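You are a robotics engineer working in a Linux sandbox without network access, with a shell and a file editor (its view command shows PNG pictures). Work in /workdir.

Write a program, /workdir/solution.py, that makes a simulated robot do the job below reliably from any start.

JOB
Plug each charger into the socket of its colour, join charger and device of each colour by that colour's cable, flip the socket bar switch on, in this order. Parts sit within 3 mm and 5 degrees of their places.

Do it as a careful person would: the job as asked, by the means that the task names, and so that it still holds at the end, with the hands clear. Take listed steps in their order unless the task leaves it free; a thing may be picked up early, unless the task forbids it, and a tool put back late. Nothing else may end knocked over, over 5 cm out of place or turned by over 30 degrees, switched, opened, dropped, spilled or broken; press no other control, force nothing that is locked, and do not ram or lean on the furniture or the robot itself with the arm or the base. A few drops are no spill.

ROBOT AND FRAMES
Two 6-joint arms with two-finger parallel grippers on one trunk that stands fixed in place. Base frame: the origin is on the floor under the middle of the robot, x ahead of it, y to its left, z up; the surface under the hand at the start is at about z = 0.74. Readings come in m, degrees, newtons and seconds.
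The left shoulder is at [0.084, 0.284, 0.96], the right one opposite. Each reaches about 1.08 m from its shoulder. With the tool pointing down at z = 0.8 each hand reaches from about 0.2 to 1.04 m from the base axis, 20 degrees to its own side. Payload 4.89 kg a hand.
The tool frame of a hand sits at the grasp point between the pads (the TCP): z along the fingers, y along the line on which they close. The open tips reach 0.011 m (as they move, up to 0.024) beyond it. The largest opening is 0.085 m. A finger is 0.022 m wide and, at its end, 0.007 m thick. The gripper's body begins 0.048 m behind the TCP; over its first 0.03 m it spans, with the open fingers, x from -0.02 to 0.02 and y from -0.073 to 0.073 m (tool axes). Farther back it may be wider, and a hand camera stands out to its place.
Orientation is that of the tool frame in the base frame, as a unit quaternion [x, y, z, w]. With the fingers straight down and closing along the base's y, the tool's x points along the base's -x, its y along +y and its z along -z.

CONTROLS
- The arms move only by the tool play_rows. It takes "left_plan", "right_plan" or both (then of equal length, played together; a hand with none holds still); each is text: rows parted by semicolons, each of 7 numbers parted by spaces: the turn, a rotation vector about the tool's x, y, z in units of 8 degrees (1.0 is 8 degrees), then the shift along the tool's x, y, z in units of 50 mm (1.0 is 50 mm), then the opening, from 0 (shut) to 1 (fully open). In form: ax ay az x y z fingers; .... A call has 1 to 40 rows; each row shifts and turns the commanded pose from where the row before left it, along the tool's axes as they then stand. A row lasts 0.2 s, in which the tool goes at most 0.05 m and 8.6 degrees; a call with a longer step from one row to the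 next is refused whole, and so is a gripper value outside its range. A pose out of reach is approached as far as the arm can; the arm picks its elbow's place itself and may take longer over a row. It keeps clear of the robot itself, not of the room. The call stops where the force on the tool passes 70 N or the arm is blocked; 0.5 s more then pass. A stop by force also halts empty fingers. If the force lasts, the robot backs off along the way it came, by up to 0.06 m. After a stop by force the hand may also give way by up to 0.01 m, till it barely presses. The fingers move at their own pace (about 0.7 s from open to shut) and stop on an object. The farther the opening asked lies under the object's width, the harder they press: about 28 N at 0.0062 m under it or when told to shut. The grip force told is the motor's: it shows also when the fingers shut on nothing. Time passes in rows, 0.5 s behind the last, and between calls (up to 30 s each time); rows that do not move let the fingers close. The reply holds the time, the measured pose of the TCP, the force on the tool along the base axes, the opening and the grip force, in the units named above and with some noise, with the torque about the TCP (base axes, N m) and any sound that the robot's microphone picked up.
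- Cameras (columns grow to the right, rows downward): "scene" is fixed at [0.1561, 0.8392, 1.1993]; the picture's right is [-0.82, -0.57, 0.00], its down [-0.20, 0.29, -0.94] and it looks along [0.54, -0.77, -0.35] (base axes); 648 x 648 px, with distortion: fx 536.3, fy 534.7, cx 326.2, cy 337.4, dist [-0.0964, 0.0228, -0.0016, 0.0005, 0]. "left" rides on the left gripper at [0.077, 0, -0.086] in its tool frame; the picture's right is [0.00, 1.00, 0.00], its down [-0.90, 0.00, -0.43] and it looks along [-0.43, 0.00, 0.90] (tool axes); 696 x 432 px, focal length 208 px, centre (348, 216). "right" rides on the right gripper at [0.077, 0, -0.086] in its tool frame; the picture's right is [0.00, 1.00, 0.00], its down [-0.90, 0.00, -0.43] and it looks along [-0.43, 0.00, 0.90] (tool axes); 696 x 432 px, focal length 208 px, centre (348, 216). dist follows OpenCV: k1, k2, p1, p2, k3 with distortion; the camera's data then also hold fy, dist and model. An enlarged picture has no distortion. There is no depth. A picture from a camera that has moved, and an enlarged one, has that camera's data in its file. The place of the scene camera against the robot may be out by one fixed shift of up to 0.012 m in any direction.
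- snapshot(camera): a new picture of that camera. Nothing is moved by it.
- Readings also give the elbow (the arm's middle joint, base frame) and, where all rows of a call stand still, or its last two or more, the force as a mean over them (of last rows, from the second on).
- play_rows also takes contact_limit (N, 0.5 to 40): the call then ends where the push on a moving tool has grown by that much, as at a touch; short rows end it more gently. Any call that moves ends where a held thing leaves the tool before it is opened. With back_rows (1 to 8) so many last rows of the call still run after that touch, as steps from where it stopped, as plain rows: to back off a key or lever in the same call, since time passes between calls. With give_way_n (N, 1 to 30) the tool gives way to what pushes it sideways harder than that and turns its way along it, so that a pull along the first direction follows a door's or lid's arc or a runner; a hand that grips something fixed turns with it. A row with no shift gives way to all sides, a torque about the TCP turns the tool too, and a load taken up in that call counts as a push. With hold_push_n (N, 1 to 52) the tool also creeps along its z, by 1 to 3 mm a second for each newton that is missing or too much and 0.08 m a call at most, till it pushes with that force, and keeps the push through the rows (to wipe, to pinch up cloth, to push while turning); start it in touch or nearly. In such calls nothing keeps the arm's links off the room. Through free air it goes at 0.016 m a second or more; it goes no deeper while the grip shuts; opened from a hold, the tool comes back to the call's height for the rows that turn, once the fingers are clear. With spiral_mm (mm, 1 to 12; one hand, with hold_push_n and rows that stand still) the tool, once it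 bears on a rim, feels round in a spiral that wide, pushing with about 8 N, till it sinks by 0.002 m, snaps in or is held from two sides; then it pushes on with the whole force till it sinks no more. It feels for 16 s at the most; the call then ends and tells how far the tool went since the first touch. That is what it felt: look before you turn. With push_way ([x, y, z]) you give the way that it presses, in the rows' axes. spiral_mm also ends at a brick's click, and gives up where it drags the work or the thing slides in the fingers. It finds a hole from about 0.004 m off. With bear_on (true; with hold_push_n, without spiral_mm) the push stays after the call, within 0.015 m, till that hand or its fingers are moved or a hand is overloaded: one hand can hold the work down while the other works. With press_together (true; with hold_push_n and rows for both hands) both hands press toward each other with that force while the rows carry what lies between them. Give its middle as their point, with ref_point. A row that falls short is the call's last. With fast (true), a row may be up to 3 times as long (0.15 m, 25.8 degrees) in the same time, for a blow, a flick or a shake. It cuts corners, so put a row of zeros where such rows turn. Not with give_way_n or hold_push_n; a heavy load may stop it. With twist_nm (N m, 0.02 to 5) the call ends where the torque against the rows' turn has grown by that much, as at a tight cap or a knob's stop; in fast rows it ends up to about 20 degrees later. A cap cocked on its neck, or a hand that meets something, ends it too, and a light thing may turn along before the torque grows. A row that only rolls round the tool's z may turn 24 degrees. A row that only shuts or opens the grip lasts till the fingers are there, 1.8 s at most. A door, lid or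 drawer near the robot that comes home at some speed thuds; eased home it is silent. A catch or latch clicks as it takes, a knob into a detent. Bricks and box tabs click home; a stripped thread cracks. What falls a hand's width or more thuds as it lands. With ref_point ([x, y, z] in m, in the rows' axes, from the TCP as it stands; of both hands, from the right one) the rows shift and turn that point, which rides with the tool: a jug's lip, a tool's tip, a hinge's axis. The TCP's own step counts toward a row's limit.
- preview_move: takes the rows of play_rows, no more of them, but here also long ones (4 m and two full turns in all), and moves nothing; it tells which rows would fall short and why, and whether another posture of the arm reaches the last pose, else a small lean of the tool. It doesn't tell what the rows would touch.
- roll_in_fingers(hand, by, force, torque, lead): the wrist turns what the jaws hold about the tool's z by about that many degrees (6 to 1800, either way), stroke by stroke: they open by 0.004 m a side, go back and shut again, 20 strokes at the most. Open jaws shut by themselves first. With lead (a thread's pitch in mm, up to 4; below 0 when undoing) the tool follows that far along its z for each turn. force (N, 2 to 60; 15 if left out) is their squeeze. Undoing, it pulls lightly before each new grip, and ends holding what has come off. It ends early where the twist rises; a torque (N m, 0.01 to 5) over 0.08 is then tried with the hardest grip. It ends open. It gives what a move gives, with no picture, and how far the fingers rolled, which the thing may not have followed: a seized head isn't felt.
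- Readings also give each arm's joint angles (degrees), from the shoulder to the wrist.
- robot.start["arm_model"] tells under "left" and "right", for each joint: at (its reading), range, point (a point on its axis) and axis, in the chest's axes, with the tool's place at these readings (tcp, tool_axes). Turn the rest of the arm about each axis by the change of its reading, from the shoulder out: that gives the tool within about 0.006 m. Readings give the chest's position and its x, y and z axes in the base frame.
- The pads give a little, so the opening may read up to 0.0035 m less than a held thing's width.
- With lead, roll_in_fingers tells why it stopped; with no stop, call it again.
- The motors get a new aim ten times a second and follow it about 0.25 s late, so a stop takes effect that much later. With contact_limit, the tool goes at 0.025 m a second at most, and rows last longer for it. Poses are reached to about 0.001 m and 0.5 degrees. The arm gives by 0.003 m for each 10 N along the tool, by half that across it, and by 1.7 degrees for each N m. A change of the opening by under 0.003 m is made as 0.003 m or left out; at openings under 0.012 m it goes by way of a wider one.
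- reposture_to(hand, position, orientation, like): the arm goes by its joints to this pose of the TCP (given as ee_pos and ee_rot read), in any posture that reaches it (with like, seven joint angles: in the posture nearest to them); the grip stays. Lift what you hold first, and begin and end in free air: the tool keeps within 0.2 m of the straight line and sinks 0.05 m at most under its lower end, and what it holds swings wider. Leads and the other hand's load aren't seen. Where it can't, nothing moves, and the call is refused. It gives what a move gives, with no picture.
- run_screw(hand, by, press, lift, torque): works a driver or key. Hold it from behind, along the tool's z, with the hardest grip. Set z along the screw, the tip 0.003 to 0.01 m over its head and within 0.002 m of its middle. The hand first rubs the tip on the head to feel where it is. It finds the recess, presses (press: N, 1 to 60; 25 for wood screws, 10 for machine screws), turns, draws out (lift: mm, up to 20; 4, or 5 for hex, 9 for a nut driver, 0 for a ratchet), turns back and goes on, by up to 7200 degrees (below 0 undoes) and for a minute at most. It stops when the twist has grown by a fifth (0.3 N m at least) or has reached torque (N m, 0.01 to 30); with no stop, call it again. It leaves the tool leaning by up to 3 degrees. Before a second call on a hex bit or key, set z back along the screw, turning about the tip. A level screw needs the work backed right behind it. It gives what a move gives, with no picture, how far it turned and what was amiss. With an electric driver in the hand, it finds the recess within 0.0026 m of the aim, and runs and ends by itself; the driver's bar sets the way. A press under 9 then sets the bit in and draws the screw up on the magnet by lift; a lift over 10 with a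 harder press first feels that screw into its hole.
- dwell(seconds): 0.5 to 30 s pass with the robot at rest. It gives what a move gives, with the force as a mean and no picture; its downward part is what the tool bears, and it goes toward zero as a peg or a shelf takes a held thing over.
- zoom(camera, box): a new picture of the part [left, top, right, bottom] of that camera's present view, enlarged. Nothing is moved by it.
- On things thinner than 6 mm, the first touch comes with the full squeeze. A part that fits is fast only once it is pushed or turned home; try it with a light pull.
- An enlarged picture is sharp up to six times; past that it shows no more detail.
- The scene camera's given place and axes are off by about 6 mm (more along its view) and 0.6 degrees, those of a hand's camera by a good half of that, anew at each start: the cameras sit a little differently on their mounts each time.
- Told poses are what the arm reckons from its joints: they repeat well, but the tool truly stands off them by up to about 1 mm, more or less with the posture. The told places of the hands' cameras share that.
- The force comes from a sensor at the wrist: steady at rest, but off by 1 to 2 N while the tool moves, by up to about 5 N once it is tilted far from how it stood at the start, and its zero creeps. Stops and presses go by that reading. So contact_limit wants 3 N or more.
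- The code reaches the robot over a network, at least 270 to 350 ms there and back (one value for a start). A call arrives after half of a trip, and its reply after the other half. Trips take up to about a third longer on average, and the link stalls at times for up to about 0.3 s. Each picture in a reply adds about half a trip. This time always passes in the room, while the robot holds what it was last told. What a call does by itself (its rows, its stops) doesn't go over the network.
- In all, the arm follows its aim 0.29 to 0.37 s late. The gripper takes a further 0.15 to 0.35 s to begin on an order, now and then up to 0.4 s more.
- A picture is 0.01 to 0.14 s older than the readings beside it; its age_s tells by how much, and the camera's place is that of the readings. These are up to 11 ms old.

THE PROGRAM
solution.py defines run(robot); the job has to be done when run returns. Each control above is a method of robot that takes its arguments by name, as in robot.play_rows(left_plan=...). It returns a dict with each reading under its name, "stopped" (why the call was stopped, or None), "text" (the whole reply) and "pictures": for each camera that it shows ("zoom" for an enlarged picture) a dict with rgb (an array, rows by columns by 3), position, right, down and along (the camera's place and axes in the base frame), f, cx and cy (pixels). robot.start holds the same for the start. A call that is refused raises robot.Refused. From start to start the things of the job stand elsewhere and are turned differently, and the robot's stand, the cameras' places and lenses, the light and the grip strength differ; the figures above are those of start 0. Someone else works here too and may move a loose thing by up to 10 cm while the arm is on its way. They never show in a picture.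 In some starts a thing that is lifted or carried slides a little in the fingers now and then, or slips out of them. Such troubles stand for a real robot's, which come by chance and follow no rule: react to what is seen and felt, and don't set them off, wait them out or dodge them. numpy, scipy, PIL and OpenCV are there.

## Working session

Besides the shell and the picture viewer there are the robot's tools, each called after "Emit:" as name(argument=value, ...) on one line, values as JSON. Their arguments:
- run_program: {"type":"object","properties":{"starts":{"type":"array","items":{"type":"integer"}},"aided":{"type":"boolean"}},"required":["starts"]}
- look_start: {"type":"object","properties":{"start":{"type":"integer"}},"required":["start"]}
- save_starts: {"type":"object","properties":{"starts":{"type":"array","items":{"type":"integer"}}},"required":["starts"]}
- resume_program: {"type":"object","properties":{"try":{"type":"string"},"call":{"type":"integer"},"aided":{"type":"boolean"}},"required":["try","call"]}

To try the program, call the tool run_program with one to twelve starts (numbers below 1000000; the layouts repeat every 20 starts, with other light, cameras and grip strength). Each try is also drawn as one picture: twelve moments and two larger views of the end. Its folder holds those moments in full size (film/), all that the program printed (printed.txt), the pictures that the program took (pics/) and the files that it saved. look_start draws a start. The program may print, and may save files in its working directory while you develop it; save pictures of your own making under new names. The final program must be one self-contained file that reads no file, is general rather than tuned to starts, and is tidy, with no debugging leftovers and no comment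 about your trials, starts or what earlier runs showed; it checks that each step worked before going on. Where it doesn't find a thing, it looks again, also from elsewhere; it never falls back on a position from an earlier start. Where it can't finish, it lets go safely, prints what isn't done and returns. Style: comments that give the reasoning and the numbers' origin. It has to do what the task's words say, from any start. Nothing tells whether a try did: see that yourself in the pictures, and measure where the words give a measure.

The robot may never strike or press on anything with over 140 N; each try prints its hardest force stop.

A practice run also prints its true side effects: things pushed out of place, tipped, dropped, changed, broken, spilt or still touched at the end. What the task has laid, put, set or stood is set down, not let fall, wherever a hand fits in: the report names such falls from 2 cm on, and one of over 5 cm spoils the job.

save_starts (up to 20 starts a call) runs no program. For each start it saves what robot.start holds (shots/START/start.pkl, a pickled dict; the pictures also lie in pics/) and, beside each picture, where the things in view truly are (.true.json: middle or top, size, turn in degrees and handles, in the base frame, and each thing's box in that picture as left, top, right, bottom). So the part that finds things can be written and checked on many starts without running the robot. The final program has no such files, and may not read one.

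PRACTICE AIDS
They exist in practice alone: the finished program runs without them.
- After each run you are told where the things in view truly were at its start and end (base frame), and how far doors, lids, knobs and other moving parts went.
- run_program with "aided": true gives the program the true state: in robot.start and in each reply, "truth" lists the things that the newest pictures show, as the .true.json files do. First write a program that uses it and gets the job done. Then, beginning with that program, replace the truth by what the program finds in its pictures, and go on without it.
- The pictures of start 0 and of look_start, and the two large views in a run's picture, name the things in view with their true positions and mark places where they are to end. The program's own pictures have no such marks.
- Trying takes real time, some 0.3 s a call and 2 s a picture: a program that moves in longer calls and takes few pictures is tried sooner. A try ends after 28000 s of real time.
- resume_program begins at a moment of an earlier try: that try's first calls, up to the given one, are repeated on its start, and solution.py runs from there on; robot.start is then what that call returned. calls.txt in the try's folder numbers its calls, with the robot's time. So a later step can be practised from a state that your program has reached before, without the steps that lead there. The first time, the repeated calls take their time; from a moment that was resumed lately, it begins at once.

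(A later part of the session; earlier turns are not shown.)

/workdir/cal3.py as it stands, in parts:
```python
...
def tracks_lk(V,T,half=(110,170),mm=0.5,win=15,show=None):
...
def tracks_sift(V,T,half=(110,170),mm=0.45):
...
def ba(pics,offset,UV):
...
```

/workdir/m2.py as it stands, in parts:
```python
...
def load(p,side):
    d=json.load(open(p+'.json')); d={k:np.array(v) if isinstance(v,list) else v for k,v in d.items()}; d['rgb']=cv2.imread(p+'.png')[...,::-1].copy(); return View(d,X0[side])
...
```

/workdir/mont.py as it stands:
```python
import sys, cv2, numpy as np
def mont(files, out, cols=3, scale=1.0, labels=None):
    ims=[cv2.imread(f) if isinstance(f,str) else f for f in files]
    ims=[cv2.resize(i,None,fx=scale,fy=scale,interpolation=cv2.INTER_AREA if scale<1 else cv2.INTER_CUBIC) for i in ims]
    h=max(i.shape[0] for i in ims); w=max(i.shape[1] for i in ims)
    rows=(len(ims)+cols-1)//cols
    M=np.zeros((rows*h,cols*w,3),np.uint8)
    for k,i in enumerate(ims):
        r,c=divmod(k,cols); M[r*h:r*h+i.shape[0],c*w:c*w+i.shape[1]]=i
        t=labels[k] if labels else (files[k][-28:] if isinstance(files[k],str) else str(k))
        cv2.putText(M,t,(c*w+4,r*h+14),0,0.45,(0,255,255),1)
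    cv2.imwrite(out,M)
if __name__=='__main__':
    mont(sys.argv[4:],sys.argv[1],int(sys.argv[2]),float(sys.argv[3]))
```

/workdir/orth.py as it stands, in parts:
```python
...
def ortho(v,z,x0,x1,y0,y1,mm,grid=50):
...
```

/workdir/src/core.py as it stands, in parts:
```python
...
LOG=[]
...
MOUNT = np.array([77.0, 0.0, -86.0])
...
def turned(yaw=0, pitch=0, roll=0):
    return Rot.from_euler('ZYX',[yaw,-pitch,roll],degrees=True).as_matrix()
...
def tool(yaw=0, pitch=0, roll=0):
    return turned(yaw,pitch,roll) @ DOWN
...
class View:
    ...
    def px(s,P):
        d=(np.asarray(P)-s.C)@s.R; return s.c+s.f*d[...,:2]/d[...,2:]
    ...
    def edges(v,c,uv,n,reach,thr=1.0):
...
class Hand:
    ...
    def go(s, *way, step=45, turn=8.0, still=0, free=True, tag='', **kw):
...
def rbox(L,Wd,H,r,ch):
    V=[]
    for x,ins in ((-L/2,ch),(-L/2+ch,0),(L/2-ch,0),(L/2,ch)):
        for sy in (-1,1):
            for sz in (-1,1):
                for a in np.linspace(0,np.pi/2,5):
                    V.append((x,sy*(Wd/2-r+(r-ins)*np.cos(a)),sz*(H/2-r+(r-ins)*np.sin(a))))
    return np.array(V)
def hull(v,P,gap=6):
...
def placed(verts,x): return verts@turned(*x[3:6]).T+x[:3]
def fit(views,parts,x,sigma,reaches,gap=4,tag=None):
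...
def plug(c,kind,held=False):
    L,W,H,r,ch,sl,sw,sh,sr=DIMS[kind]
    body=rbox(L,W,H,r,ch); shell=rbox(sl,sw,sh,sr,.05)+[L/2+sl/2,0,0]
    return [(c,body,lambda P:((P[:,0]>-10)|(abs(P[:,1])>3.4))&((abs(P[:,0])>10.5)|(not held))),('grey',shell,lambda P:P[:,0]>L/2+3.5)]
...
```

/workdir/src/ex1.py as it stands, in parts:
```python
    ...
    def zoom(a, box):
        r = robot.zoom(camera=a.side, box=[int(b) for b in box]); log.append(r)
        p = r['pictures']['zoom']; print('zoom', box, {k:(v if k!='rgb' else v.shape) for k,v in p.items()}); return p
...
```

```bash
cd /workdir; cat > kin.py <<'E'
import sys; sys.path.insert(0,'src')
from core import *
st=pickle.load(open('shots/0/start.pkl','rb')); AM=st['arm_model']
CH=np.array([0,0,960.])
def fk(side,q):
    m=AM[side]; R=np.eye(3); t=np.zeros(3); pts=[]; ax=[]
    for p,axis,at,a in zip(m['point'],m['axis'],m['at'],q):
        p=np.array(p)*1000; Rj=Rot.from_rotvec(np.array(axis)*np.radians(a-at)).as_matrix()
        pts.append(R@p+t+CH); ax.append(R@np.array(axis)); t=t+R@(p-Rj@p); R=R@Rj
    return R@(np.array(m['tcp'])*1000)+t+CH,R@np.array(m['tool_axes']).T,np.array(pts),np.array(ax)
def ik(side,p,R,q0=None):
    q0=np.array(q0 if q0 is not None else AM[side]['at'],float); lo,hi=np.array(AM[side]['range']).T
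    def res(q):
        a,B,*_=fk(side,q); return np.r_[a-p,Rot.from_matrix(B.T@R).as_rotvec()*300,(q-q0)*1e-4]
    s=least_squares(res,q0,bounds=(lo-1e-3,hi+1e-3)); return s.x,np.abs(s.fun[:6]).max()
def links(side,p,R):
    q,e=ik(side,p,R); a,B,P,A=fk(side,q)
    segs=[(P[3],P[4]),(P[4],P[5]),(P[5],P[6]),(P[6],a-40*B[:,2]),(a+B@[77,0,-86],a-86*B[:,2]),(a+B@[0,-50,-70],a+B@[0,50,-70])]
    return q,e,np.concatenate([np.linspace(u,v,12) for u,v in segs]),P
if __name__=='__main__':
  for sh in ((-50,0),(0,0),(100,0),(100,-50)):
    s=np.r_[sh,0]
    for az,lean in ((15,38),(30,40),(30,30),(45,35),(20,25),(0,30)):
        out=[]
        for side,sg,other,ports in (('left',1,'right',(-38,-133,-228)),('right',-1,'left',(57,))):
            Q=turned(0,0,0)@turned(sg*az)@tool(sg*90,-lean); H=np.array([845,-30,768.])+s; t=H-Q[:,2]*24.5
            q,e,A,P=links(side,t,Q); D=[]
            for y in ports:
                for x in (640,683):
                    _,e2,B,_=links(other,np.array([x,y,800.])+s,tool()); D.append(np.linalg.norm(A[:,None]-B[None],axis=2).min())
            out.append('%s elbow %.0f err %.1f minz %.0f gap %.0f'%(side[0],q[3],e,P[3:,2].min(),min(D)))
        print(sh,az,lean,' | '.join(out))
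E
python3 kin.py
```

```text
(-50, 0) 15 38 l elbow 76 err 0.0 minz 899 gap 102 | r elbow 81 err 0.0 minz 899 gap 130
(-50, 0) 30 40 l elbow 82 err 0.0 minz 896 gap 93 | r elbow 87 err 0.0 minz 896 gap 113
(-50, 0) 30 30 l elbow 76 err 0.0 minz 912 gap 97 | r elbow 82 err 0.0 minz 912 gap 111
(-50, 0) 45 35 l elbow 82 err 0.0 minz 904 gap 83 | r elbow 88 err 0.0 minz 904 gap 100
(-50, 0) 20 25 l elbow 70 err 0.0 minz 919 gap 103 | r elbow 76 err 0.0 minz 919 gap 118
(-50, 0) 0 30 l elbow 65 err 0.0 minz 912 gap 114 | r elbow 70 err 0.0 minz 912 gap 142
(0, 0) 15 38 l elbow 64 err 0.0 minz 899 gap 102 | r elbow 70 err 0.0 minz 899 gap 130
(0, 0) 30 40 l elbow 71 err 0.0 minz 896 gap 93 | r elbow 77 err 0.0 minz 896 gap 113
(0, 0) 30 30 l elbow 65 err 0.0 minz 912 gap 97 | r elbow 71 err 0.0 minz 912 gap 111
(0, 0) 45 35 l elbow 72 err 0.0 minz 904 gap 83 | r elbow 78 err 0.0 minz 904 gap 100
(0, 0) 20 25 l elbow 58 err 0.0 minz 919 gap 103 | r elbow 65 err 0.0 minz 919 gap 118
(0, 0) 0 30 l elbow 51 err 0.0 minz 912 gap 114 | r elbow 58 err 0.0 minz 912 gap 142
(100, 0) 15 38 l elbow 31 err 0.0 minz 899 gap 102 | r elbow 40 err 0.0 minz 899 gap 130
(100, 0) 30 40 l elbow 44 err 0.0 minz 896 gap 93 | r elbow 52 err 0.0 minz 896 gap 113
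(100, 0) 30 30 l elbow 34 err 0.0 minz 912 gap 97 | r elbow 44 err 0.0 minz 912 gap 111
(100, 0) 45 35 l elbow 46 err 0.0 minz 904 gap 82 | r elbow 54 err 0.0 minz 904 gap 100
(100, 0) 20 25 l elbow 18 err 0.0 minz 919 gap 103 | r elbow 32 err 0.0 minz 919 gap 118
(100, 0) 0 30 l elbow 2 err 8.6 minz 911 gap 104 | r elbow 12 err 0.0 minz 912 gap 142
(100, -50) 15 38 l elbow 19 err 0.0 minz 899 gap 102 | r elbow 45 err 0.0 minz 899 gap 130
(100, -50) 30 40 l elbow 36 err 0.0 minz 896 gap 93 | r elbow 56 err 0.0 minz 896 gap 113
(100, -50) 30 30 l elbow 22 err 0.0 minz 912 gap 97 | r elbow 49 err 0.0 minz 912 gap 111
(100, -50) 45 35 l elbow 37 err 0.0 minz 904 gap 83 | r elbow 59 err 0.0 minz 904 gap 100
(100, -50) 20 25 l elbow 2 err 6.8 minz 918 gap 95 | r elbow 39 err 0.0 minz 919 gap 118
(100, -50) 0 30 l elbow 2 err 19.7 minz 910 gap 93 | r elbow 24 err 0.0 minz 912 gap 142
```

```bash
cd /workdir; cat > cal4.py <<'E'
from cal3 import *
for d in ('011_start20','011_start40','013_start20','013_start40','013_start60'):
    L=pickle.load(open('runs/%s/log.pkl'%d,'rb')); print(d)
    for side,T,x0,c,kind in (('right',[700,-130,765.],[654,-228,748,90,0,0],'yellow','small'),('left',[650,300,770.],[530,143.5,748,90,0,0],'green','wide')):
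        C=[l for l in L if l['tag']=='cal' and l['side']==side]; pics=[l['pic'] for l in C]
        offs=np.array([np.array(l['pic']['position'])*1000-l['p']-l['R']@MOUNT for l in C]); off=offs.mean(0)
        V=[View(p,off,np.zeros(6)) for p in pics]; T=np.array(T); ly=[l for l in L if l['tag']=='lying' and l['side']==side]
        print(side,off,offs.std(0))
        A,B=tracks_lk(V,T),tracks_sift(V,T)
        for UV in (A,B,np.concatenate([A,B])):
            m=ba(pics,off,UV); W=[View(l['pic'],off,m) for l in ly]
            print('     plug',fit(W,plug(c,kind),x0,[5,5,5,5,2,2],(25,15,8,4,3,3))[:3])
E
python3 cal4.py 2>&1 | cut -c1-170
```

```text
011_start20
right [-0.49 -0.34 -0.51] [0.17 0.25 0.17]
mount [ 0.6  -1.15 -1.65  4.11 -4.66  0.04] sd [0.24 0.33 0.23 0.83 0.98 0.46] tracks 49 per view [49 37 25 18 25 33] med 0.21
     plug [ 654.17 -227.43  747.14]
mount [ 0.58 -1.71 -1.26  2.46 -4.16  1.35] sd [0.28 0.37 0.31 0.89 1.08 0.37] tracks 227 per view [227 112  30  37  37  62] med 0.14
     plug [ 654.07 -227.49  746.67]
mount [ 0.57 -1.52 -1.48  3.32 -4.33  1.04] sd [0.18 0.26 0.19 0.63 0.73 0.29] tracks 275 per view [275 148  54  53  61  96] med 0.16
     plug [ 654.11 -227.56  746.88]
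left [-1.36  0.99 -0.57] [0.17 0.17 0.15]
mount [-0.92 -0.71  1.5   0.55 -5.08  4.33] sd [0.17 0.22 0.1  0.87 0.69 0.31] tracks 45 per view [45 45 40 40 39 41] med 0.13
     plug [529.67 143.78 746.85]
mount [-1.08 -0.9   1.61 -0.12 -4.62  3.94] sd [0.12 0.15 0.06 0.63 0.47 0.19] tracks 226 per view [226 144  91 116 102 148] med 0.14
     plug [529.75 143.78 746.71]
mount [-1.03 -0.84  1.58  0.1  -4.78  4.03] sd [0.1  0.13 0.05 0.51 0.39 0.16] tracks 271 per view [271 189 131 156 141 189] med 0.15
     plug [529.72 143.77 746.75]
011_start40
right [ 0.56  0.72 -0.65] [0.26 0.28 0.26]
mount [-0.49 -0.39 -2.52  1.42  3.12 -2.35] sd [0.23 0.34 0.24 0.88 0.95 0.44] tracks 43 per view [43 32 25 23 22 27] med 0.21
     plug [ 654.51 -227.3   747.82]
mount [-0.89 -0.03 -2.63  1.62  4.82 -2.07] sd [0.25 0.32 0.26 0.8  0.96 0.44] tracks 153 per view [153  72  30  39  32  50] med 0.18
     plug [ 654.57 -227.06  748.05]
mount [-0.68 -0.17 -2.62  1.49  3.96 -2.29] sd [0.17 0.23 0.17 0.58 0.66 0.31] tracks 196 per view [196 102  55  63  54  77] med 0.19
     plug [ 654.53 -227.16  748.  ]
left [ 2.19 -0.06 -0.67] [0.14 0.23 0.1 ]
mount [ 3.56 -0.39  7.15  3.58 -1.77 -9.14] sd [0.15 0.19 0.09 0.76 0.65 0.29] tracks 53 per view [53 48 43 43 46 44] med 0.10
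     plug [529.98 143.2  747.66]
mount [ 3.64 -0.4   7.19  3.62 -2.14 -9.15] sd [0.13 0.16 0.08 0.66 0.55 0.23] tracks 163 per view [163 105  78  77  82  79] med 0.12
     plug [529.97 143.2  747.62]
mount [ 3.61 -0.38  7.17  3.64 -1.97 -9.14] sd [0.1  0.12 0.06 0.5  0.42 0.18] tracks 217 per view [217 153 121 120 129 123] med 0.12
     plug [529.97 143.2  747.64]
013_start20
right [-0.49 -0.38 -0.37] [0.32 0.27 0.16]
mount [-0.19 -0.09 -2.8   5.08 -0.67 -2.59] sd [0.27 0.32 0.23 0.92 1.14 0.44] tracks 41 per view [41 33 19 19 24 34] med 0.20
     plug [ 654.08 -227.33  748.73]
mount [-0.56 -0.72 -2.12  6.35 -0.27 -0.58] sd [0.31 0.36 0.28 0.86 1.23 0.36] tracks 220 per view [220  95  24  45  41  65] med 0.15
     plug [ 654.34 -227.82  747.74]
mount [-0.41 -0.64 -2.27  6.07 -0.08 -1.3 ] sd [0.2  0.22 0.17 0.58 0.8  0.27] tracks 265 per view [265 132  44  67  67 105] med 0.19
     plug [ 654.16 -227.76  747.94]
left [-1.2   0.87 -0.6 ] [0.22 0.32 0.14]
mount [-2.23 -1.37  1.24 -2.36  0.66  2.88] sd [0.23 0.24 0.13 0.9  0.93 0.37] tracks 45 per view [45 45 37 41 39 39] med 0.17
     plug [529.88 143.15 747.9 ]
mount [-2.61 -1.43  1.24 -2.81  2.38  2.88] sd [0.13 0.16 0.08 0.67 0.54 0.21] tracks 250 per view [250 178  88 117  90 148] med 0.16
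     plug [529.93 143.17 747.92]
mount [-2.55 -1.41  1.21 -2.67  2.07  2.85] sd [0.11 0.14 0.07 0.54 0.46 0.18] tracks 295 per view [295 223 125 158 129 187] med 0.17
     plug [529.92 143.15 747.94]
013_start40
right [ 0.6   0.61 -0.69] [0.18 0.23 0.21]
mount [-0.78 -0.13 -2.92  1.65  4.25 -3.23] sd [0.25 0.37 0.29 0.94 1.05 0.51] tracks 35 per view [35 29 22 18 20 22] med 0.22
     plug [ 654.63 -226.88  747.65]
mount [-1.08 -0.8  -2.21  1.16  6.71 -2.58] sd [0.28 0.38 0.23 0.99 1.04 0.46] tracks 161 per view [161  76  29  42  39  44] med 0.19
     plug [ 654.43 -227.08  746.76]
mount [-0.98 -0.38 -2.5   2.2   5.53 -2.79] sd [0.2  0.24 0.18 0.64 0.78 0.33] tracks 198 per view [198 106  52  60  59  68] med 0.20
     plug [ 654.57 -227.01  747.13]
left [ 2.12 -0.15 -0.71] [0.22 0.21 0.29]
mount [ 3.26  0.81  6.88  4.07 -1.63 -7.61] sd [0.16 0.22 0.1  0.83 0.68 0.3 ] tracks 55 per view [55 52 44 46 45 47] med 0.12
     plug [530.34 143.96 748.61]
mount [ 3.5   0.66  6.91  3.36 -2.68 -7.63] sd [0.14 0.19 0.09 0.75 0.62 0.26] tracks 153 per view [153  89  67  72  70  81] med 0.13
     plug [530.3  143.95 748.59]
mount [ 3.39  0.73  6.89  3.7  -2.2  -7.63] sd [0.1  0.14 0.07 0.56 0.46 0.2 ] tracks 208 per view [208 141 111 118 115 128] med 0.13
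     plug [530.32 143.95 748.61]
013_start60
right [ 0.89 -0.06 -0.59] [0.22 0.28 0.2 ]
mount [ 0.51 -6.73  1.17  1.17 -9.21  8.55] sd [0.26 0.34 0.27 0.96 1.06 0.41] tracks 41 per view [41 35 17 17 23 28] med 0.18
     plug [ 653.98 -228.    745.84]
mount [ 0.77 -6.36  0.99  5.51 -8.47  9.25] sd [0.3  0.51 0.34 1.26 1.15 0.37] tracks 166 per view [166  83  19  35  16  53] med 0.18
     plug [ 653.55 -228.5   745.8 ]
mount [ 0.49 -6.87  1.39  2.55 -8.51  9.02] sd [0.17 0.25 0.17 0.66 0.69 0.26] tracks 212 per view [212 120  39  55  39  83] med 0.18
     plug [ 653.85 -228.27  745.46]
left [ 1.13 -1.37 -0.58] [0.15 0.13 0.14]
mount [ 0.56  0.68  3.61 -1.47  0.8   1.39] sd [0.18 0.24 0.11 0.89 0.71 0.31] tracks 49 per view [49 46 39 42 39 42] med 0.17
     plug [530.11 143.55 747.26]
mount [ 0.58  0.58  3.59 -1.73  0.65  1.41] sd [0.12 0.17 0.07 0.7  0.48 0.2 ] tracks 275 per view [275 180  87 118  88 145] med 0.15
     plug [530.12 143.5  747.25]
mount [ 0.58  0.61  3.59 -1.65  0.69  1.4 ] sd [0.1  0.14 0.06 0.55 0.39 0.17] tracks 324 per view [324 226 126 160 127 187] med 0.16
     plug [530.12 143.51 747.26]
```

```bash
cd /workdir; cat > src/ex11.py <<'E'
def main(robot):
    for side,y in (('left',280),('right',-170)):
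        a=Hand(robot,side); a.go(([610,y,1040],tool(0,15)),still=1,tag=None)
        for box in ([146,0,550,251],):
            pic=robot.zoom(camera=side,box=box)['pictures']['zoom']; LOG.append(dict(side=side,p=a.p,R=a.R,pic=pic,tag='survey',offset=a.offset,mount=a.mount))
E
cat src/core.py src/ex11.py > solution.py
```

```text
(no output)
```

Emit:
run_program(starts=[5,6,10,14,18,19,4,7])

```text
start 5: the program ran to its end; ended at 4 s after 4 calls; force stops 0; side effects: none; picture: runs/014_start5/film.png
truly, at the start (base frame, m): red charger middle [0.607, 0.35, 0.775], turned -180.0 degrees; green charger middle [0.607, 0.27, 0.775], turned -180.0 degrees; yellow charger middle [0.512, 0.35, 0.775], turned -180.0 degrees; purple charger middle [0.512, 0.27, 0.775], turned 180.0 degrees; red cable middle [0.584, -0.02, 0.746]; red wide plug middle [0.564, 0.144, 0.748], turned 91.0 degrees; red small plug middle [0.604, 0.143, 0.748], turned 88.0 degrees; green cable middle [0.5, -0.02, 0.746]; green wide plug middle [0.48, 0.144, 0.748], turned 91.0 degrees; green small plug middle [0.52, 0.143, 0.748], turned 87.0 degrees; yellow cable middle [0.584, -0.39, 0.746]; yellow wide plug middle [0.564, -0.226, 0.748], turned 91.0 degrees; yellow small plug middle [0.604, -0.227, 0.748], turned 89.0 degrees; purple cable middle [0.5, -0.39, 0.746]; purple wide plug middle [0.48, -0.226, 0.748], turned 91.0 degrees; purple small plug middle [0.52, -0.227, 0.748], turned 89.0 degrees
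truly, at the end (base frame, m): red charger middle [0.607, 0.35, 0.775], turned -180.0 degrees; green charger middle [0.607, 0.27, 0.775], turned -180.0 degrees; yellow charger middle [0.512, 0.35, 0.775], turned -180.0 degrees; purple charger middle [0.512, 0.27, 0.775], turned 180.0 degrees; red cable middle [0.584, -0.02, 0.746]; red wide plug middle [0.564, 0.144, 0.748], turned 91.0 degrees; red small plug middle [0.604, 0.143, 0.748], turned 88.0 degrees; green cable middle [0.5, -0.02, 0.746]; green wide plug middle [0.48, 0.144, 0.748], turned 91.0 degrees; green small plug middle [0.52, 0.143, 0.748], turned 87.0 degrees; yellow cable middle [0.584, -0.39, 0.746]; yellow wide plug middle [0.564, -0.226, 0.748], turned 91.0 degrees; yellow small plug middle [0.604, -0.227, 0.748], turned 89.0 degrees; purple cable middle [0.5, -0.39, 0.746]; purple wide plug middle [0.48, -0.226, 0.748], turned 91.0 degrees; purple small plug middle [0.52, -0.227, 0.748], turned 89.0 degrees

start 6: the program ran to its end; ended at 5 s after 4 calls; force stops 0; side effects: none; picture: runs/014_start6/film.png
truly, at the start (base frame, m): red charger middle [0.671, 0.353, 0.775], turned 180.0 degrees; green charger middle [0.671, 0.273, 0.775], turned 180.0 degrees; yellow charger middle [0.576, 0.354, 0.775], turned 180.0 degrees; purple charger middle [0.576, 0.274, 0.775], turned 180.0 degrees; red cable middle [0.634, -0.02, 0.746]; red wide plug middle [0.614, 0.144, 0.748], turned 91.0 degrees; red small plug middle [0.654, 0.143, 0.748], turned 88.0 degrees; green cable middle [0.55, -0.02, 0.746]; green wide plug middle [0.53, 0.144, 0.748], turned 91.0 degrees; green small plug middle [0.57, 0.143, 0.748], turned 87.0 degrees; yellow cable middle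 [0.634, -0.39, 0.746]; yellow wide plug middle [0.614, -0.226, 0.748], turned 91.0 degrees; yellow small plug middle [0.654, -0.227, 0.748], turned 89.0 degrees; purple cable middle [0.55, -0.39, 0.746]; purple wide plug middle [0.53, -0.226, 0.748], turned 91.0 degrees; purple small plug middle [0.57, -0.227, 0.748], turned 89.0 degrees
truly, at the end (base frame, m): red charger middle [0.671, 0.353, 0.775], turned 180.0 degrees; green charger middle [0.671, 0.273, 0.775], turned 180.0 degrees; yellow charger middle [0.576, 0.354, 0.775], turned 180.0 degrees; purple charger middle [0.576, 0.274, 0.775], turned 180.0 degrees; red cable middle [0.634, -0.02, 0.746]; red wide plug middle [0.614, 0.144, 0.748], turned 91.0 degrees; red small plug middle [0.654, 0.143, 0.748], turned 88.0 degrees; green cable middle [0.55, -0.02, 0.746]; green wide plug middle [0.53, 0.144, 0.748], turned 91.0 degrees; green small plug middle [0.57, 0.143, 0.748], turned 87.0 degrees; yellow cable middle [0.634, -0.39, 0.746]; yellow wide plug middle [0.614, -0.226, 0.748], turned 91.0 degrees; yellow small plug middle [0.654, -0.227, 0.748], turned 89.0 degrees; purple cable middle [0.55, -0.39, 0.746]; purple wide plug middle [0.53, -0.226, 0.748], turned 91.0 degrees; purple small plug middle [0.57, -0.227, 0.748], turned 89.0 degrees

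start 10: the program ran to its end; ended at 5 s after 4 calls; force stops 0; side effects: none; picture: runs/014_start10/film.png
truly, at the start (base frame, m): red charger middle [0.823, 0.279, 0.775], turned 178.0 degrees; green charger middle [0.82, 0.199, 0.775], turned 178.0 degrees; yellow charger middle [0.728, 0.282, 0.775], turned 178.0 degrees; purple charger middle [0.725, 0.202, 0.775], turned 178.0 degrees; red cable middle [0.734, -0.07, 0.746]; red wide plug middle [0.714, 0.094, 0.748], turned 91.0 degrees; red small plug middle [0.754, 0.093, 0.748], turned 88.0 degrees; green cable middle [0.65, -0.07, 0.746]; green wide plug middle [0.63, 0.094, 0.748], turned 91.0 degrees; green small plug middle [0.67, 0.093, 0.748], turned 87.0 degrees; yellow cable middle [0.734, -0.44, 0.746]; yellow wide plug middle [0.714, -0.276, 0.748], turned 91.0 degrees; yellow small plug middle [0.754, -0.277, 0.748], turned 89.0 degrees; purple cable middle [0.65, -0.44, 0.746]; purple wide plug middle [0.63, -0.276, 0.748], turned 91.0 degrees; purple small plug middle [0.67, -0.277, 0.748], turned 89.0 degrees
truly, at the end (base frame, m): red charger middle [0.823, 0.279, 0.775], turned 178.0 degrees; green charger middle [0.82, 0.199, 0.775], turned 178.0 degrees; yellow charger middle [0.728, 0.282, 0.775], turned 178.0 degrees; purple charger middle [0.725, 0.202, 0.775], turned 178.0 degrees; red cable middle [0.734, -0.07, 0.746]; red wide plug middle [0.714, 0.094, 0.748], turned 91.0 degrees; red small plug middle [0.754, 0.093, 0.748], turned 88.0 degrees; green cable middle [0.65, -0.07, 0.746]; green wide plug middle [0.63, 0.094, 0.748], turned 91.0 degrees; green small plug middle [0.67, 0.093, 0.748], turned 87.0 degrees; yellow cable middle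 [0.734, -0.44, 0.746]; yellow wide plug middle [0.714, -0.276, 0.748], turned 91.0 degrees; yellow small plug middle [0.754, -0.277, 0.748], turned 89.0 degrees; purple cable middle [0.65, -0.44, 0.746]; purple wide plug middle [0.63, -0.276, 0.748], turned 91.0 degrees; purple small plug middle [0.67, -0.277, 0.748], turned 89.0 degrees

start 14: the program ran to its end; ended at 5 s after 4 calls; force stops 0; side effects: none; picture: runs/014_start14/film.png
truly, at the start (base frame, m): red charger middle [0.776, 0.351, 0.775], turned 171.0 degrees; green charger middle [0.764, 0.272, 0.775], turned 171.0 degrees; yellow charger middle [0.682, 0.366, 0.775], turned 171.0 degrees; purple charger middle [0.67, 0.286, 0.775], turned 171.0 degrees; red cable middle [0.734, -0.02, 0.746]; red wide plug middle [0.714, 0.144, 0.748], turned 91.0 degrees; red small plug middle [0.754, 0.143, 0.748], turned 88.0 degrees; green cable middle [0.65, -0.02, 0.746]; green wide plug middle [0.63, 0.144, 0.748], turned 91.0 degrees; green small plug middle [0.67, 0.143, 0.748], turned 87.0 degrees; yellow cable middle [0.734, -0.39, 0.746]; yellow wide plug middle [0.714, -0.226, 0.748], turned 91.0 degrees; yellow small plug middle [0.754, -0.227, 0.748], turned 89.0 degrees; purple cable middle [0.65, -0.39, 0.746]; purple wide plug middle [0.63, -0.226, 0.748], turned 91.0 degrees; purple small plug middle [0.67, -0.227, 0.748], turned 89.0 degrees
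truly, at the end (base frame, m): red charger middle [0.776, 0.351, 0.775], turned 171.0 degrees; green charger middle [0.764, 0.272, 0.775], turned 171.0 degrees; yellow charger middle [0.682, 0.366, 0.775], turned 171.0 degrees; purple charger middle [0.67, 0.286, 0.775], turned 171.0 degrees; red cable middle [0.734, -0.02, 0.746]; red wide plug middle [0.714, 0.144, 0.748], turned 91.0 degrees; red small plug middle [0.754, 0.143, 0.748], turned 88.0 degrees; green cable middle [0.65, -0.02, 0.746]; green wide plug middle [0.63, 0.144, 0.748], turned 91.0 degrees; green small plug middle [0.67, 0.143, 0.748], turned 87.0 degrees; yellow cable middle [0.734, -0.39, 0.746]; yellow wide plug middle [0.714, -0.226, 0.748], turned 91.0 degrees; yellow small plug middle [0.754, -0.227, 0.748], turned 89.0 degrees; purple cable middle [0.65, -0.39, 0.746]; purple wide plug middle [0.63, -0.226, 0.748], turned 91.0 degrees; purple small plug middle [0.67, -0.227, 0.748], turned 89.0 degrees

start 18: the program ran to its end; ended at 5 s after 4 calls; force stops 0; side effects: none; picture: runs/014_start18/film.png
truly, at the start (base frame, m): red charger middle [0.829, 0.291, 0.775], turned 171.0 degrees; green charger middle [0.817, 0.212, 0.775], turned 171.0 degrees; yellow charger middle [0.735, 0.306, 0.775], turned 171.0 degrees; purple charger middle [0.723, 0.227, 0.775], turned 171.0 degrees; red cable middle [0.734, -0.07, 0.746]; red wide plug middle [0.714, 0.094, 0.748], turned 91.0 degrees; red small plug middle [0.754, 0.093, 0.748], turned 88.0 degrees; green cable middle [0.65, -0.07, 0.746]; green wide plug middle [0.63, 0.094, 0.748], turned 91.0 degrees; green small plug middle [0.67, 0.093, 0.748], turned 87.0 degrees; yellow cable middle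 [0.734, -0.44, 0.746]; yellow wide plug middle [0.714, -0.276, 0.748], turned 91.0 degrees; yellow small plug middle [0.754, -0.277, 0.748], turned 89.0 degrees; purple cable middle [0.65, -0.44, 0.746]; purple wide plug middle [0.63, -0.276, 0.748], turned 91.0 degrees; purple small plug middle [0.67, -0.277, 0.748], turned 89.0 degrees
truly, at the end (base frame, m): red charger middle [0.829, 0.291, 0.775], turned 171.0 degrees; green charger middle [0.817, 0.212, 0.775], turned 171.0 degrees; yellow charger middle [0.735, 0.306, 0.775], turned 171.0 degrees; purple charger middle [0.723, 0.227, 0.775], turned 171.0 degrees; red cable middle [0.734, -0.07, 0.746]; red wide plug middle [0.714, 0.094, 0.748], turned 91.0 degrees; red small plug middle [0.754, 0.093, 0.748], turned 88.0 degrees; green cable middle [0.65, -0.07, 0.746]; green wide plug middle [0.63, 0.094, 0.748], turned 91.0 degrees; green small plug middle [0.67, 0.093, 0.748], turned 87.0 degrees; yellow cable middle [0.734, -0.44, 0.746]; yellow wide plug middle [0.714, -0.276, 0.748], turned 91.0 degrees; yellow small plug middle [0.754, -0.277, 0.748], turned 89.0 degrees; purple cable middle [0.65, -0.44, 0.746]; purple wide plug middle [0.63, -0.276, 0.748], turned 91.0 degrees; purple small plug middle [0.67, -0.277, 0.748], turned 89.0 degrees

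start 19: the program ran to its end; ended at 4 s after 4 calls; force stops 0; side effects: none; picture: runs/014_start19/film.png
truly, at the start (base frame, m): red charger middle [0.698, 0.342, 0.775], turned -178.0 degrees; green charger middle [0.7, 0.262, 0.775], turned -178.0 degrees; yellow charger middle [0.603, 0.339, 0.775], turned -178.0 degrees; purple charger middle [0.605, 0.259, 0.775], turned -178.0 degrees; red cable middle [0.634, -0.02, 0.746]; red wide plug middle [0.614, 0.144, 0.748], turned 91.0 degrees; red small plug middle [0.654, 0.143, 0.748], turned 88.0 degrees; green cable middle [0.55, -0.02, 0.746]; green wide plug middle [0.53, 0.144, 0.748], turned 91.0 degrees; green small plug middle [0.57, 0.143, 0.748], turned 87.0 degrees; yellow cable middle [0.634, -0.39, 0.746]; yellow wide plug middle [0.614, -0.226, 0.748], turned 91.0 degrees; yellow small plug middle [0.654, -0.227, 0.748], turned 89.0 degrees; purple cable middle [0.55, -0.39, 0.746]; purple wide plug middle [0.53, -0.226, 0.748], turned 91.0 degrees; purple small plug middle [0.57, -0.227, 0.748], turned 89.0 degrees
truly, at the end (base frame, m): red charger middle [0.698, 0.342, 0.775], turned -178.0 degrees; green charger middle [0.7, 0.262, 0.775], turned -178.0 degrees; yellow charger middle [0.603, 0.339, 0.775], turned -178.0 degrees; purple charger middle [0.605, 0.259, 0.775], turned -178.0 degrees; red cable middle [0.634, -0.02, 0.746]; red wide plug middle [0.614, 0.144, 0.748], turned 91.0 degrees; red small plug middle [0.654, 0.143, 0.748], turned 88.0 degrees; green cable middle [0.55, -0.02, 0.746]; green wide plug middle [0.53, 0.144, 0.748], turned 91.0 degrees; green small plug middle [0.57, 0.143, 0.748], turned 87.0 degrees; yellow cable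 middle [0.634, -0.39, 0.746]; yellow wide plug middle [0.614, -0.226, 0.748], turned 91.0 degrees; yellow small plug middle [0.654, -0.227, 0.748], turned 89.0 degrees; purple cable middle [0.55, -0.39, 0.746]; purple wide plug middle [0.53, -0.226, 0.748], turned 91.0 degrees; purple small plug middle [0.57, -0.227, 0.748], turned 89.0 degrees

start 4: the program ran to its end; ended at 5 s after 4 calls; force stops 0; side effects: none; picture: runs/014_start4/film.png
truly, at the start (base frame, m): red charger middle [0.693, 0.362, 0.775], turned -172.0 degrees; green charger middle [0.704, 0.283, 0.775], turned -172.0 degrees; yellow charger middle [0.599, 0.35, 0.775], turned -172.0 degrees; purple charger middle [0.61, 0.27, 0.775], turned -172.0 degrees; red cable middle [0.634, -0.02, 0.746]; red wide plug middle [0.614, 0.144, 0.748], turned 91.0 degrees; red small plug middle [0.654, 0.143, 0.748], turned 88.0 degrees; green cable middle [0.55, -0.02, 0.746]; green wide plug middle [0.53, 0.144, 0.748], turned 91.0 degrees; green small plug middle [0.57, 0.143, 0.748], turned 87.0 degrees; yellow cable middle [0.634, -0.39, 0.746]; yellow wide plug middle [0.614, -0.226, 0.748], turned 91.0 degrees; yellow small plug middle [0.654, -0.227, 0.748], turned 89.0 degrees; purple cable middle [0.55, -0.39, 0.746]; purple wide plug middle [0.53, -0.226, 0.748], turned 91.0 degrees; purple small plug middle [0.57, -0.227, 0.748], turned 89.0 degrees
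truly, at the end (base frame, m): red charger middle [0.693, 0.362, 0.775], turned -172.0 degrees; green charger middle [0.704, 0.283, 0.775], turned -172.0 degrees; yellow charger middle [0.599, 0.35, 0.775], turned -172.0 degrees; purple charger middle [0.61, 0.27, 0.775], turned -172.0 degrees; red cable middle [0.634, -0.02, 0.746]; red wide plug middle [0.614, 0.144, 0.748], turned 91.0 degrees; red small plug middle [0.654, 0.143, 0.748], turned 88.0 degrees; green cable middle [0.55, -0.02, 0.746]; green wide plug middle [0.53, 0.144, 0.748], turned 91.0 degrees; green small plug middle [0.57, 0.143, 0.748], turned 87.0 degrees; yellow cable middle [0.634, -0.39, 0.746]; yellow wide plug middle [0.614, -0.226, 0.748], turned 91.0 degrees; yellow small plug middle [0.654, -0.227, 0.748], turned 89.0 degrees; purple cable middle [0.55, -0.39, 0.746]; purple wide plug middle [0.53, -0.226, 0.748], turned 91.0 degrees; purple small plug middle [0.57, -0.227, 0.748], turned 89.0 degrees

start 7: the program ran to its end; ended at 5 s after 4 calls; force stops 0; side effects: none; picture: runs/014_start7/film.png
truly, at the start (base frame, m): red charger middle [0.708, 0.341, 0.775], turned 167.0 degrees; green charger middle [0.69, 0.263, 0.775], turned 167.0 degrees; yellow charger middle [0.615, 0.362, 0.775], turned 167.0 degrees; purple charger middle [0.597, 0.284, 0.775], turned 167.0 degrees; red cable middle [0.634, -0.02, 0.746]; red wide plug middle [0.614, 0.144, 0.748], turned 91.0 degrees; red small plug middle [0.654, 0.143, 0.748], turned 88.0 degrees; green cable middle [0.55, -0.02, 0.746]; green wide plug middle [0.53, 0.144, 0.748], turned 91.0 degrees; green small plug middle [0.57, 0.143, 0.748], turned 87.0 degrees; yellow cable middle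 [0.634, -0.39, 0.746]; yellow wide plug middle [0.614, -0.226, 0.748], turned 91.0 degrees; yellow small plug middle [0.654, -0.227, 0.748], turned 89.0 degrees; purple cable middle [0.55, -0.39, 0.746]; purple wide plug middle [0.53, -0.226, 0.748], turned 91.0 degrees; purple small plug middle [0.57, -0.227, 0.748], turned 89.0 degrees
truly, at the end (base frame, m): red charger middle [0.708, 0.341, 0.775], turned 167.0 degrees; green charger middle [0.69, 0.263, 0.775], turned 167.0 degrees; yellow charger middle [0.615, 0.362, 0.775], turned 167.0 degrees; purple charger middle [0.597, 0.284, 0.775], turned 167.0 degrees; red cable middle [0.634, -0.02, 0.746]; red wide plug middle [0.614, 0.144, 0.748], turned 91.0 degrees; red small plug middle [0.654, 0.143, 0.748], turned 88.0 degrees; green cable middle [0.55, -0.02, 0.746]; green wide plug middle [0.53, 0.144, 0.748], turned 91.0 degrees; green small plug middle [0.57, 0.143, 0.748], turned 87.0 degrees; yellow cable middle [0.634, -0.39, 0.746]; yellow wide plug middle [0.614, -0.226, 0.748], turned 91.0 degrees; yellow small plug middle [0.654, -0.227, 0.748], turned 89.0 degrees; purple cable middle [0.55, -0.39, 0.746]; purple wide plug middle [0.53, -0.226, 0.748], turned 91.0 degrees; purple small plug middle [0.57, -0.227, 0.748], turned 89.0 degrees
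```

```bash
cd /workdir; python3 - <<'E'
import pickle,cv2,glob
from mont import mont
ims=[];lab=[]
for s in (5,6,10,19):
    L=pickle.load(open('runs/014_start%d/log.pkl'%s,'rb'))
    for l in L[::-1]: ims.append(l['pic']['rgb'][...,::-1].copy()); lab.append('%d %s'%(s,l['side']))
mont(ims,'v/a.png',2,.9,lab)
E
```

```text
(no output)
```

View /workdir/v/a.png

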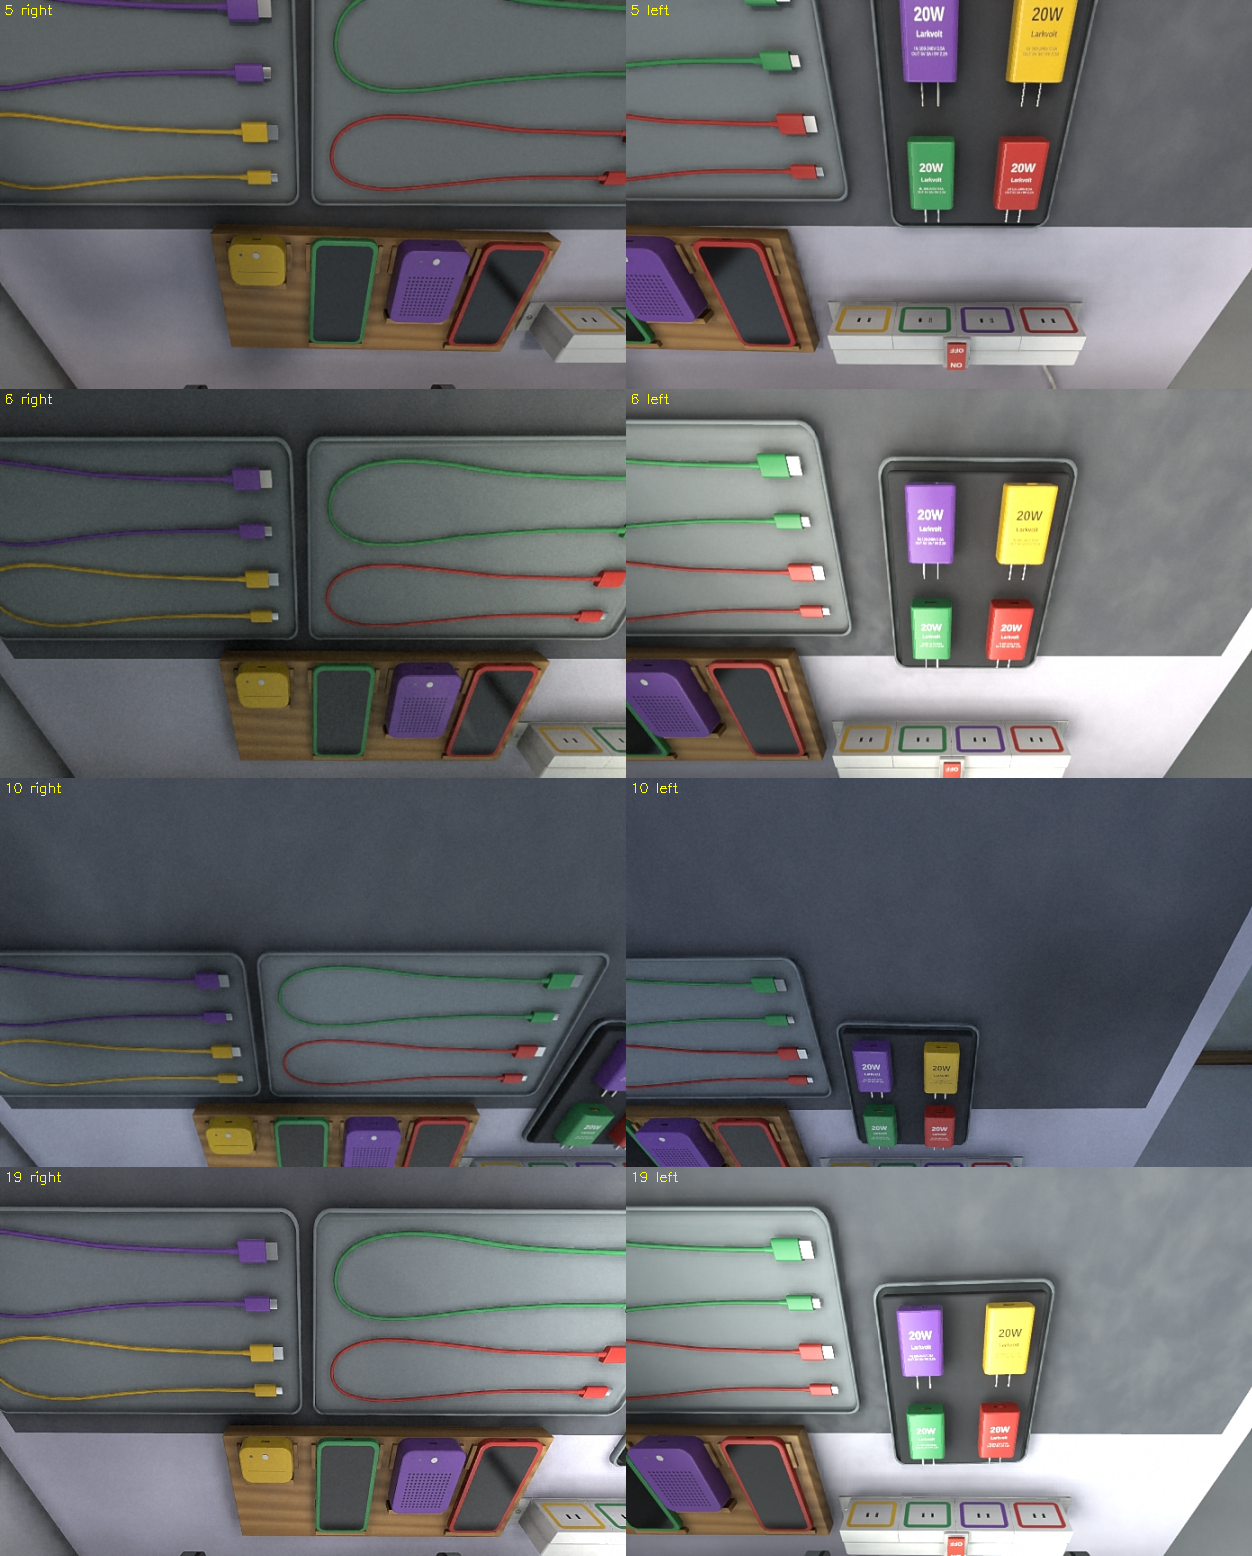

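```bash
cd /workdir; cat > m4.py <<'E'
from orth import *
L=pickle.load(open('runs/013_start20/log.pkl','rb'))
m=np.array([-0.41,-0.64,-2.27,6.07,-0.08,-1.3]); off=np.array([-0.49,-0.38,-0.37])
V=[View(L[k]['pic'],off,m) for k in (1,2,4)]
ims=[ortho(v,z,680,890,-110,120,.5,20) for z in (768,811) for v in V]
mont(ims,'v/a.png',3,1)
L=pickle.load(open('runs/011_start20/log.pkl','rb'))
V=[View(L[k]['pic'],L[k]['offset'],np.array([-1.03,-0.84,1.58,0.1,-4.78,4.03])) for k in (22,34,35,36)]
best=[]
for l in (30,32,34,36):
  for w in (17,18,19,20):
    for h in (3,5,7):
        x=fit(V,[('red',rbox(l,w,h,.8,.5),None)],[835,298,818,0,10,0],[5,5,5,2,10,1],(25,12,6,4,3))
        e=[]
        for v in V:
            I,J,A,N=hull(v,placed(rbox(l,w,h,.8,.5),x),4); vs=rbox(l,w,h,.8,.5); uv=v.px(placed(vs[I]*(1-A)+vs[J]*A,x)); q,ok=v.edges('red',uv,N,5); e+=list(np.minimum(abs(((q-uv)*N).sum(1)),3))
        best.append((np.mean(e),l,w,h,x))
for b in sorted(best,key=lambda b:b[0])[:6]: print(b)
E
python3 m4.py
```

```text
(np.float64(1.4814009255733847), 36, 19, 7, array([836.64, 297.72, 820.62,   0.04,   5.8 ,   4.51]))
(np.float64(1.5491182195820394), 34, 20, 5, array([835.19, 298.1 , 820.1 ,   0.01,   5.72,   7.51]))
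(np.float64(1.5859363375774522), 32, 19, 7, array([834.57, 297.73, 820.39,   0.22,   5.39,   4.43]))
(np.float64(1.6425350653912567), 36, 17, 7, array([836.75, 296.73, 820.5 ,   0.06,   5.66,   4.17]))
(np.float64(1.647346109861266), 36, 18, 5, array([836.74, 296.94, 819.76,  -0.12,   5.18,  -0.15]))
(np.float64(1.6942020605362011), 36, 17, 5, array([836.37, 296.47, 819.9 ,  -0.31,   4.38,  -0.23]))
```

View /workdir/v/a.png

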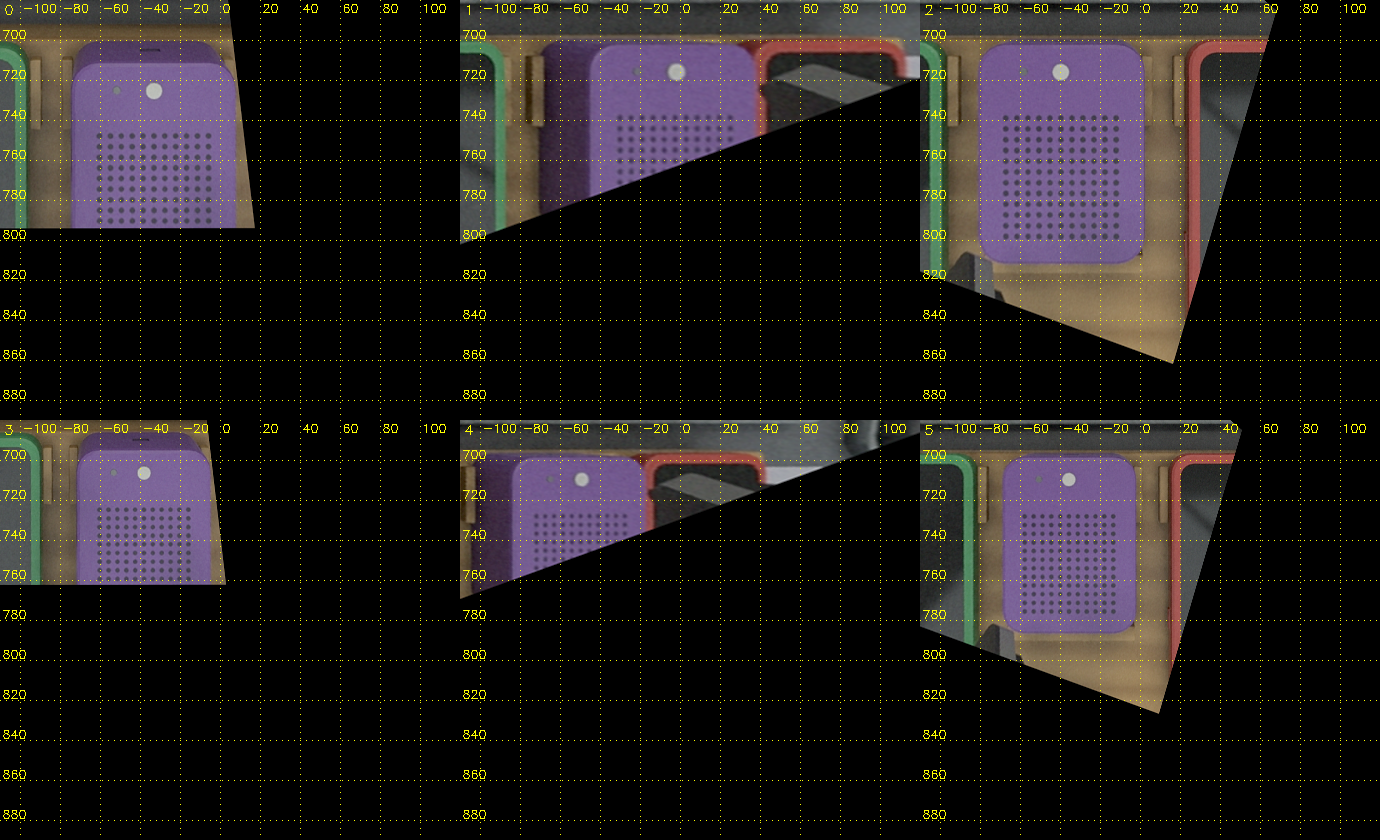

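```bash
cd /workdir; cat > m5.py <<'E'
from orth import *
for d,m in (('011_start20',[-1.03,-0.84,1.58,0.1,-4.78,4.03]),('011_start40',[3.61,-0.38,7.17,3.64,-1.97,-9.14])):
    L=pickle.load(open('runs/%s/log.pkl'%d,'rb'))
    V=[View(L[k]['pic'],L[k]['offset'],np.array(m)) for k in (22,34,35,36)]
    x=np.array([835,298,820,0,8,0,34,19,5.])
    for reach in (30,20,12,8,5,4,3):
        obs=[]
        for v in V:
            vs=rbox(*x[6:],.8,.5); I,J,A,N=hull(v,placed(vs,x),4); uv=v.px(placed(vs[I]*(1-A)+vs[J]*A,x)); q,ok=v.edges('red',uv,N,reach); obs.append((v,I[ok],J[ok],A[ok],N[ok],q[ok]))
        def res(x):
            vs=rbox(*x[6:],.8,.5); return np.concatenate([((v.px(placed(vs[I]*(1-A)+vs[J]*A,x))-q)*N).sum(1) for v,I,J,A,N,q in obs]+[[x[5]*3]])
        s=least_squares(res,x,loss='cauchy',f_scale=max(.6,reach/4)); x=s.x
    print(x,np.median(abs(s.fun)))
    print(fit(V[1:3],[('red',rbox(*x[6:],.8,.5),None)],[835,298,820,0,0,0],[5,5,5,2,10,.1],(25,12,6,4,3)))
E
python3 m5.py
```

```text
[838.25 298.67 819.96  -0.08   5.54  -0.12  38.95  21.42   5.15] 0.6954964828979986
[838.23 298.67 820.09  -0.05   5.99  -0.04]
[832.74 298.22 821.69  -0.48   7.2   -3.49  28.74  21.51   3.21] 0.8054720234904956
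[832.7  298.08 821.73   0.13   6.8   -0.02]
```

```bash
cd /workdir; sed -i 's/for reach in (30,20,12,8,5,4,3)/for reach in (60,60,40,40,30,20,12,8,5,4,3)/; s/(25,12,6,4,3)))/(50,25,12,6,4,3)))/' m5.py; cat >> m5.py <<'E'
    ims=[]
    for v in V:
        im=v.rgb[...,::-1].copy(); cv2.polylines(im,[cv2.convexHull(v.px(placed(rbox(*x[6:],.8,.5),x)).astype(np.float32)).astype(np.int32)],True,(255,255,0),1); ims.append(im)
    mont(ims,'v/a.png',4,.6)
E
python3 m5.py
```

```text
[838.25 298.67 819.96  -0.08   5.54  -0.12  38.95  21.42   5.15] 0.6955005185617354
[838.23 298.67 820.09  -0.05   5.99  -0.04]
[839.05 297.94 821.01  -0.01   6.13  -0.23  38.83  20.8    6.22] 0.6475979174008506
[838.4  298.12 821.93  -0.04   5.35  -0.18]
```

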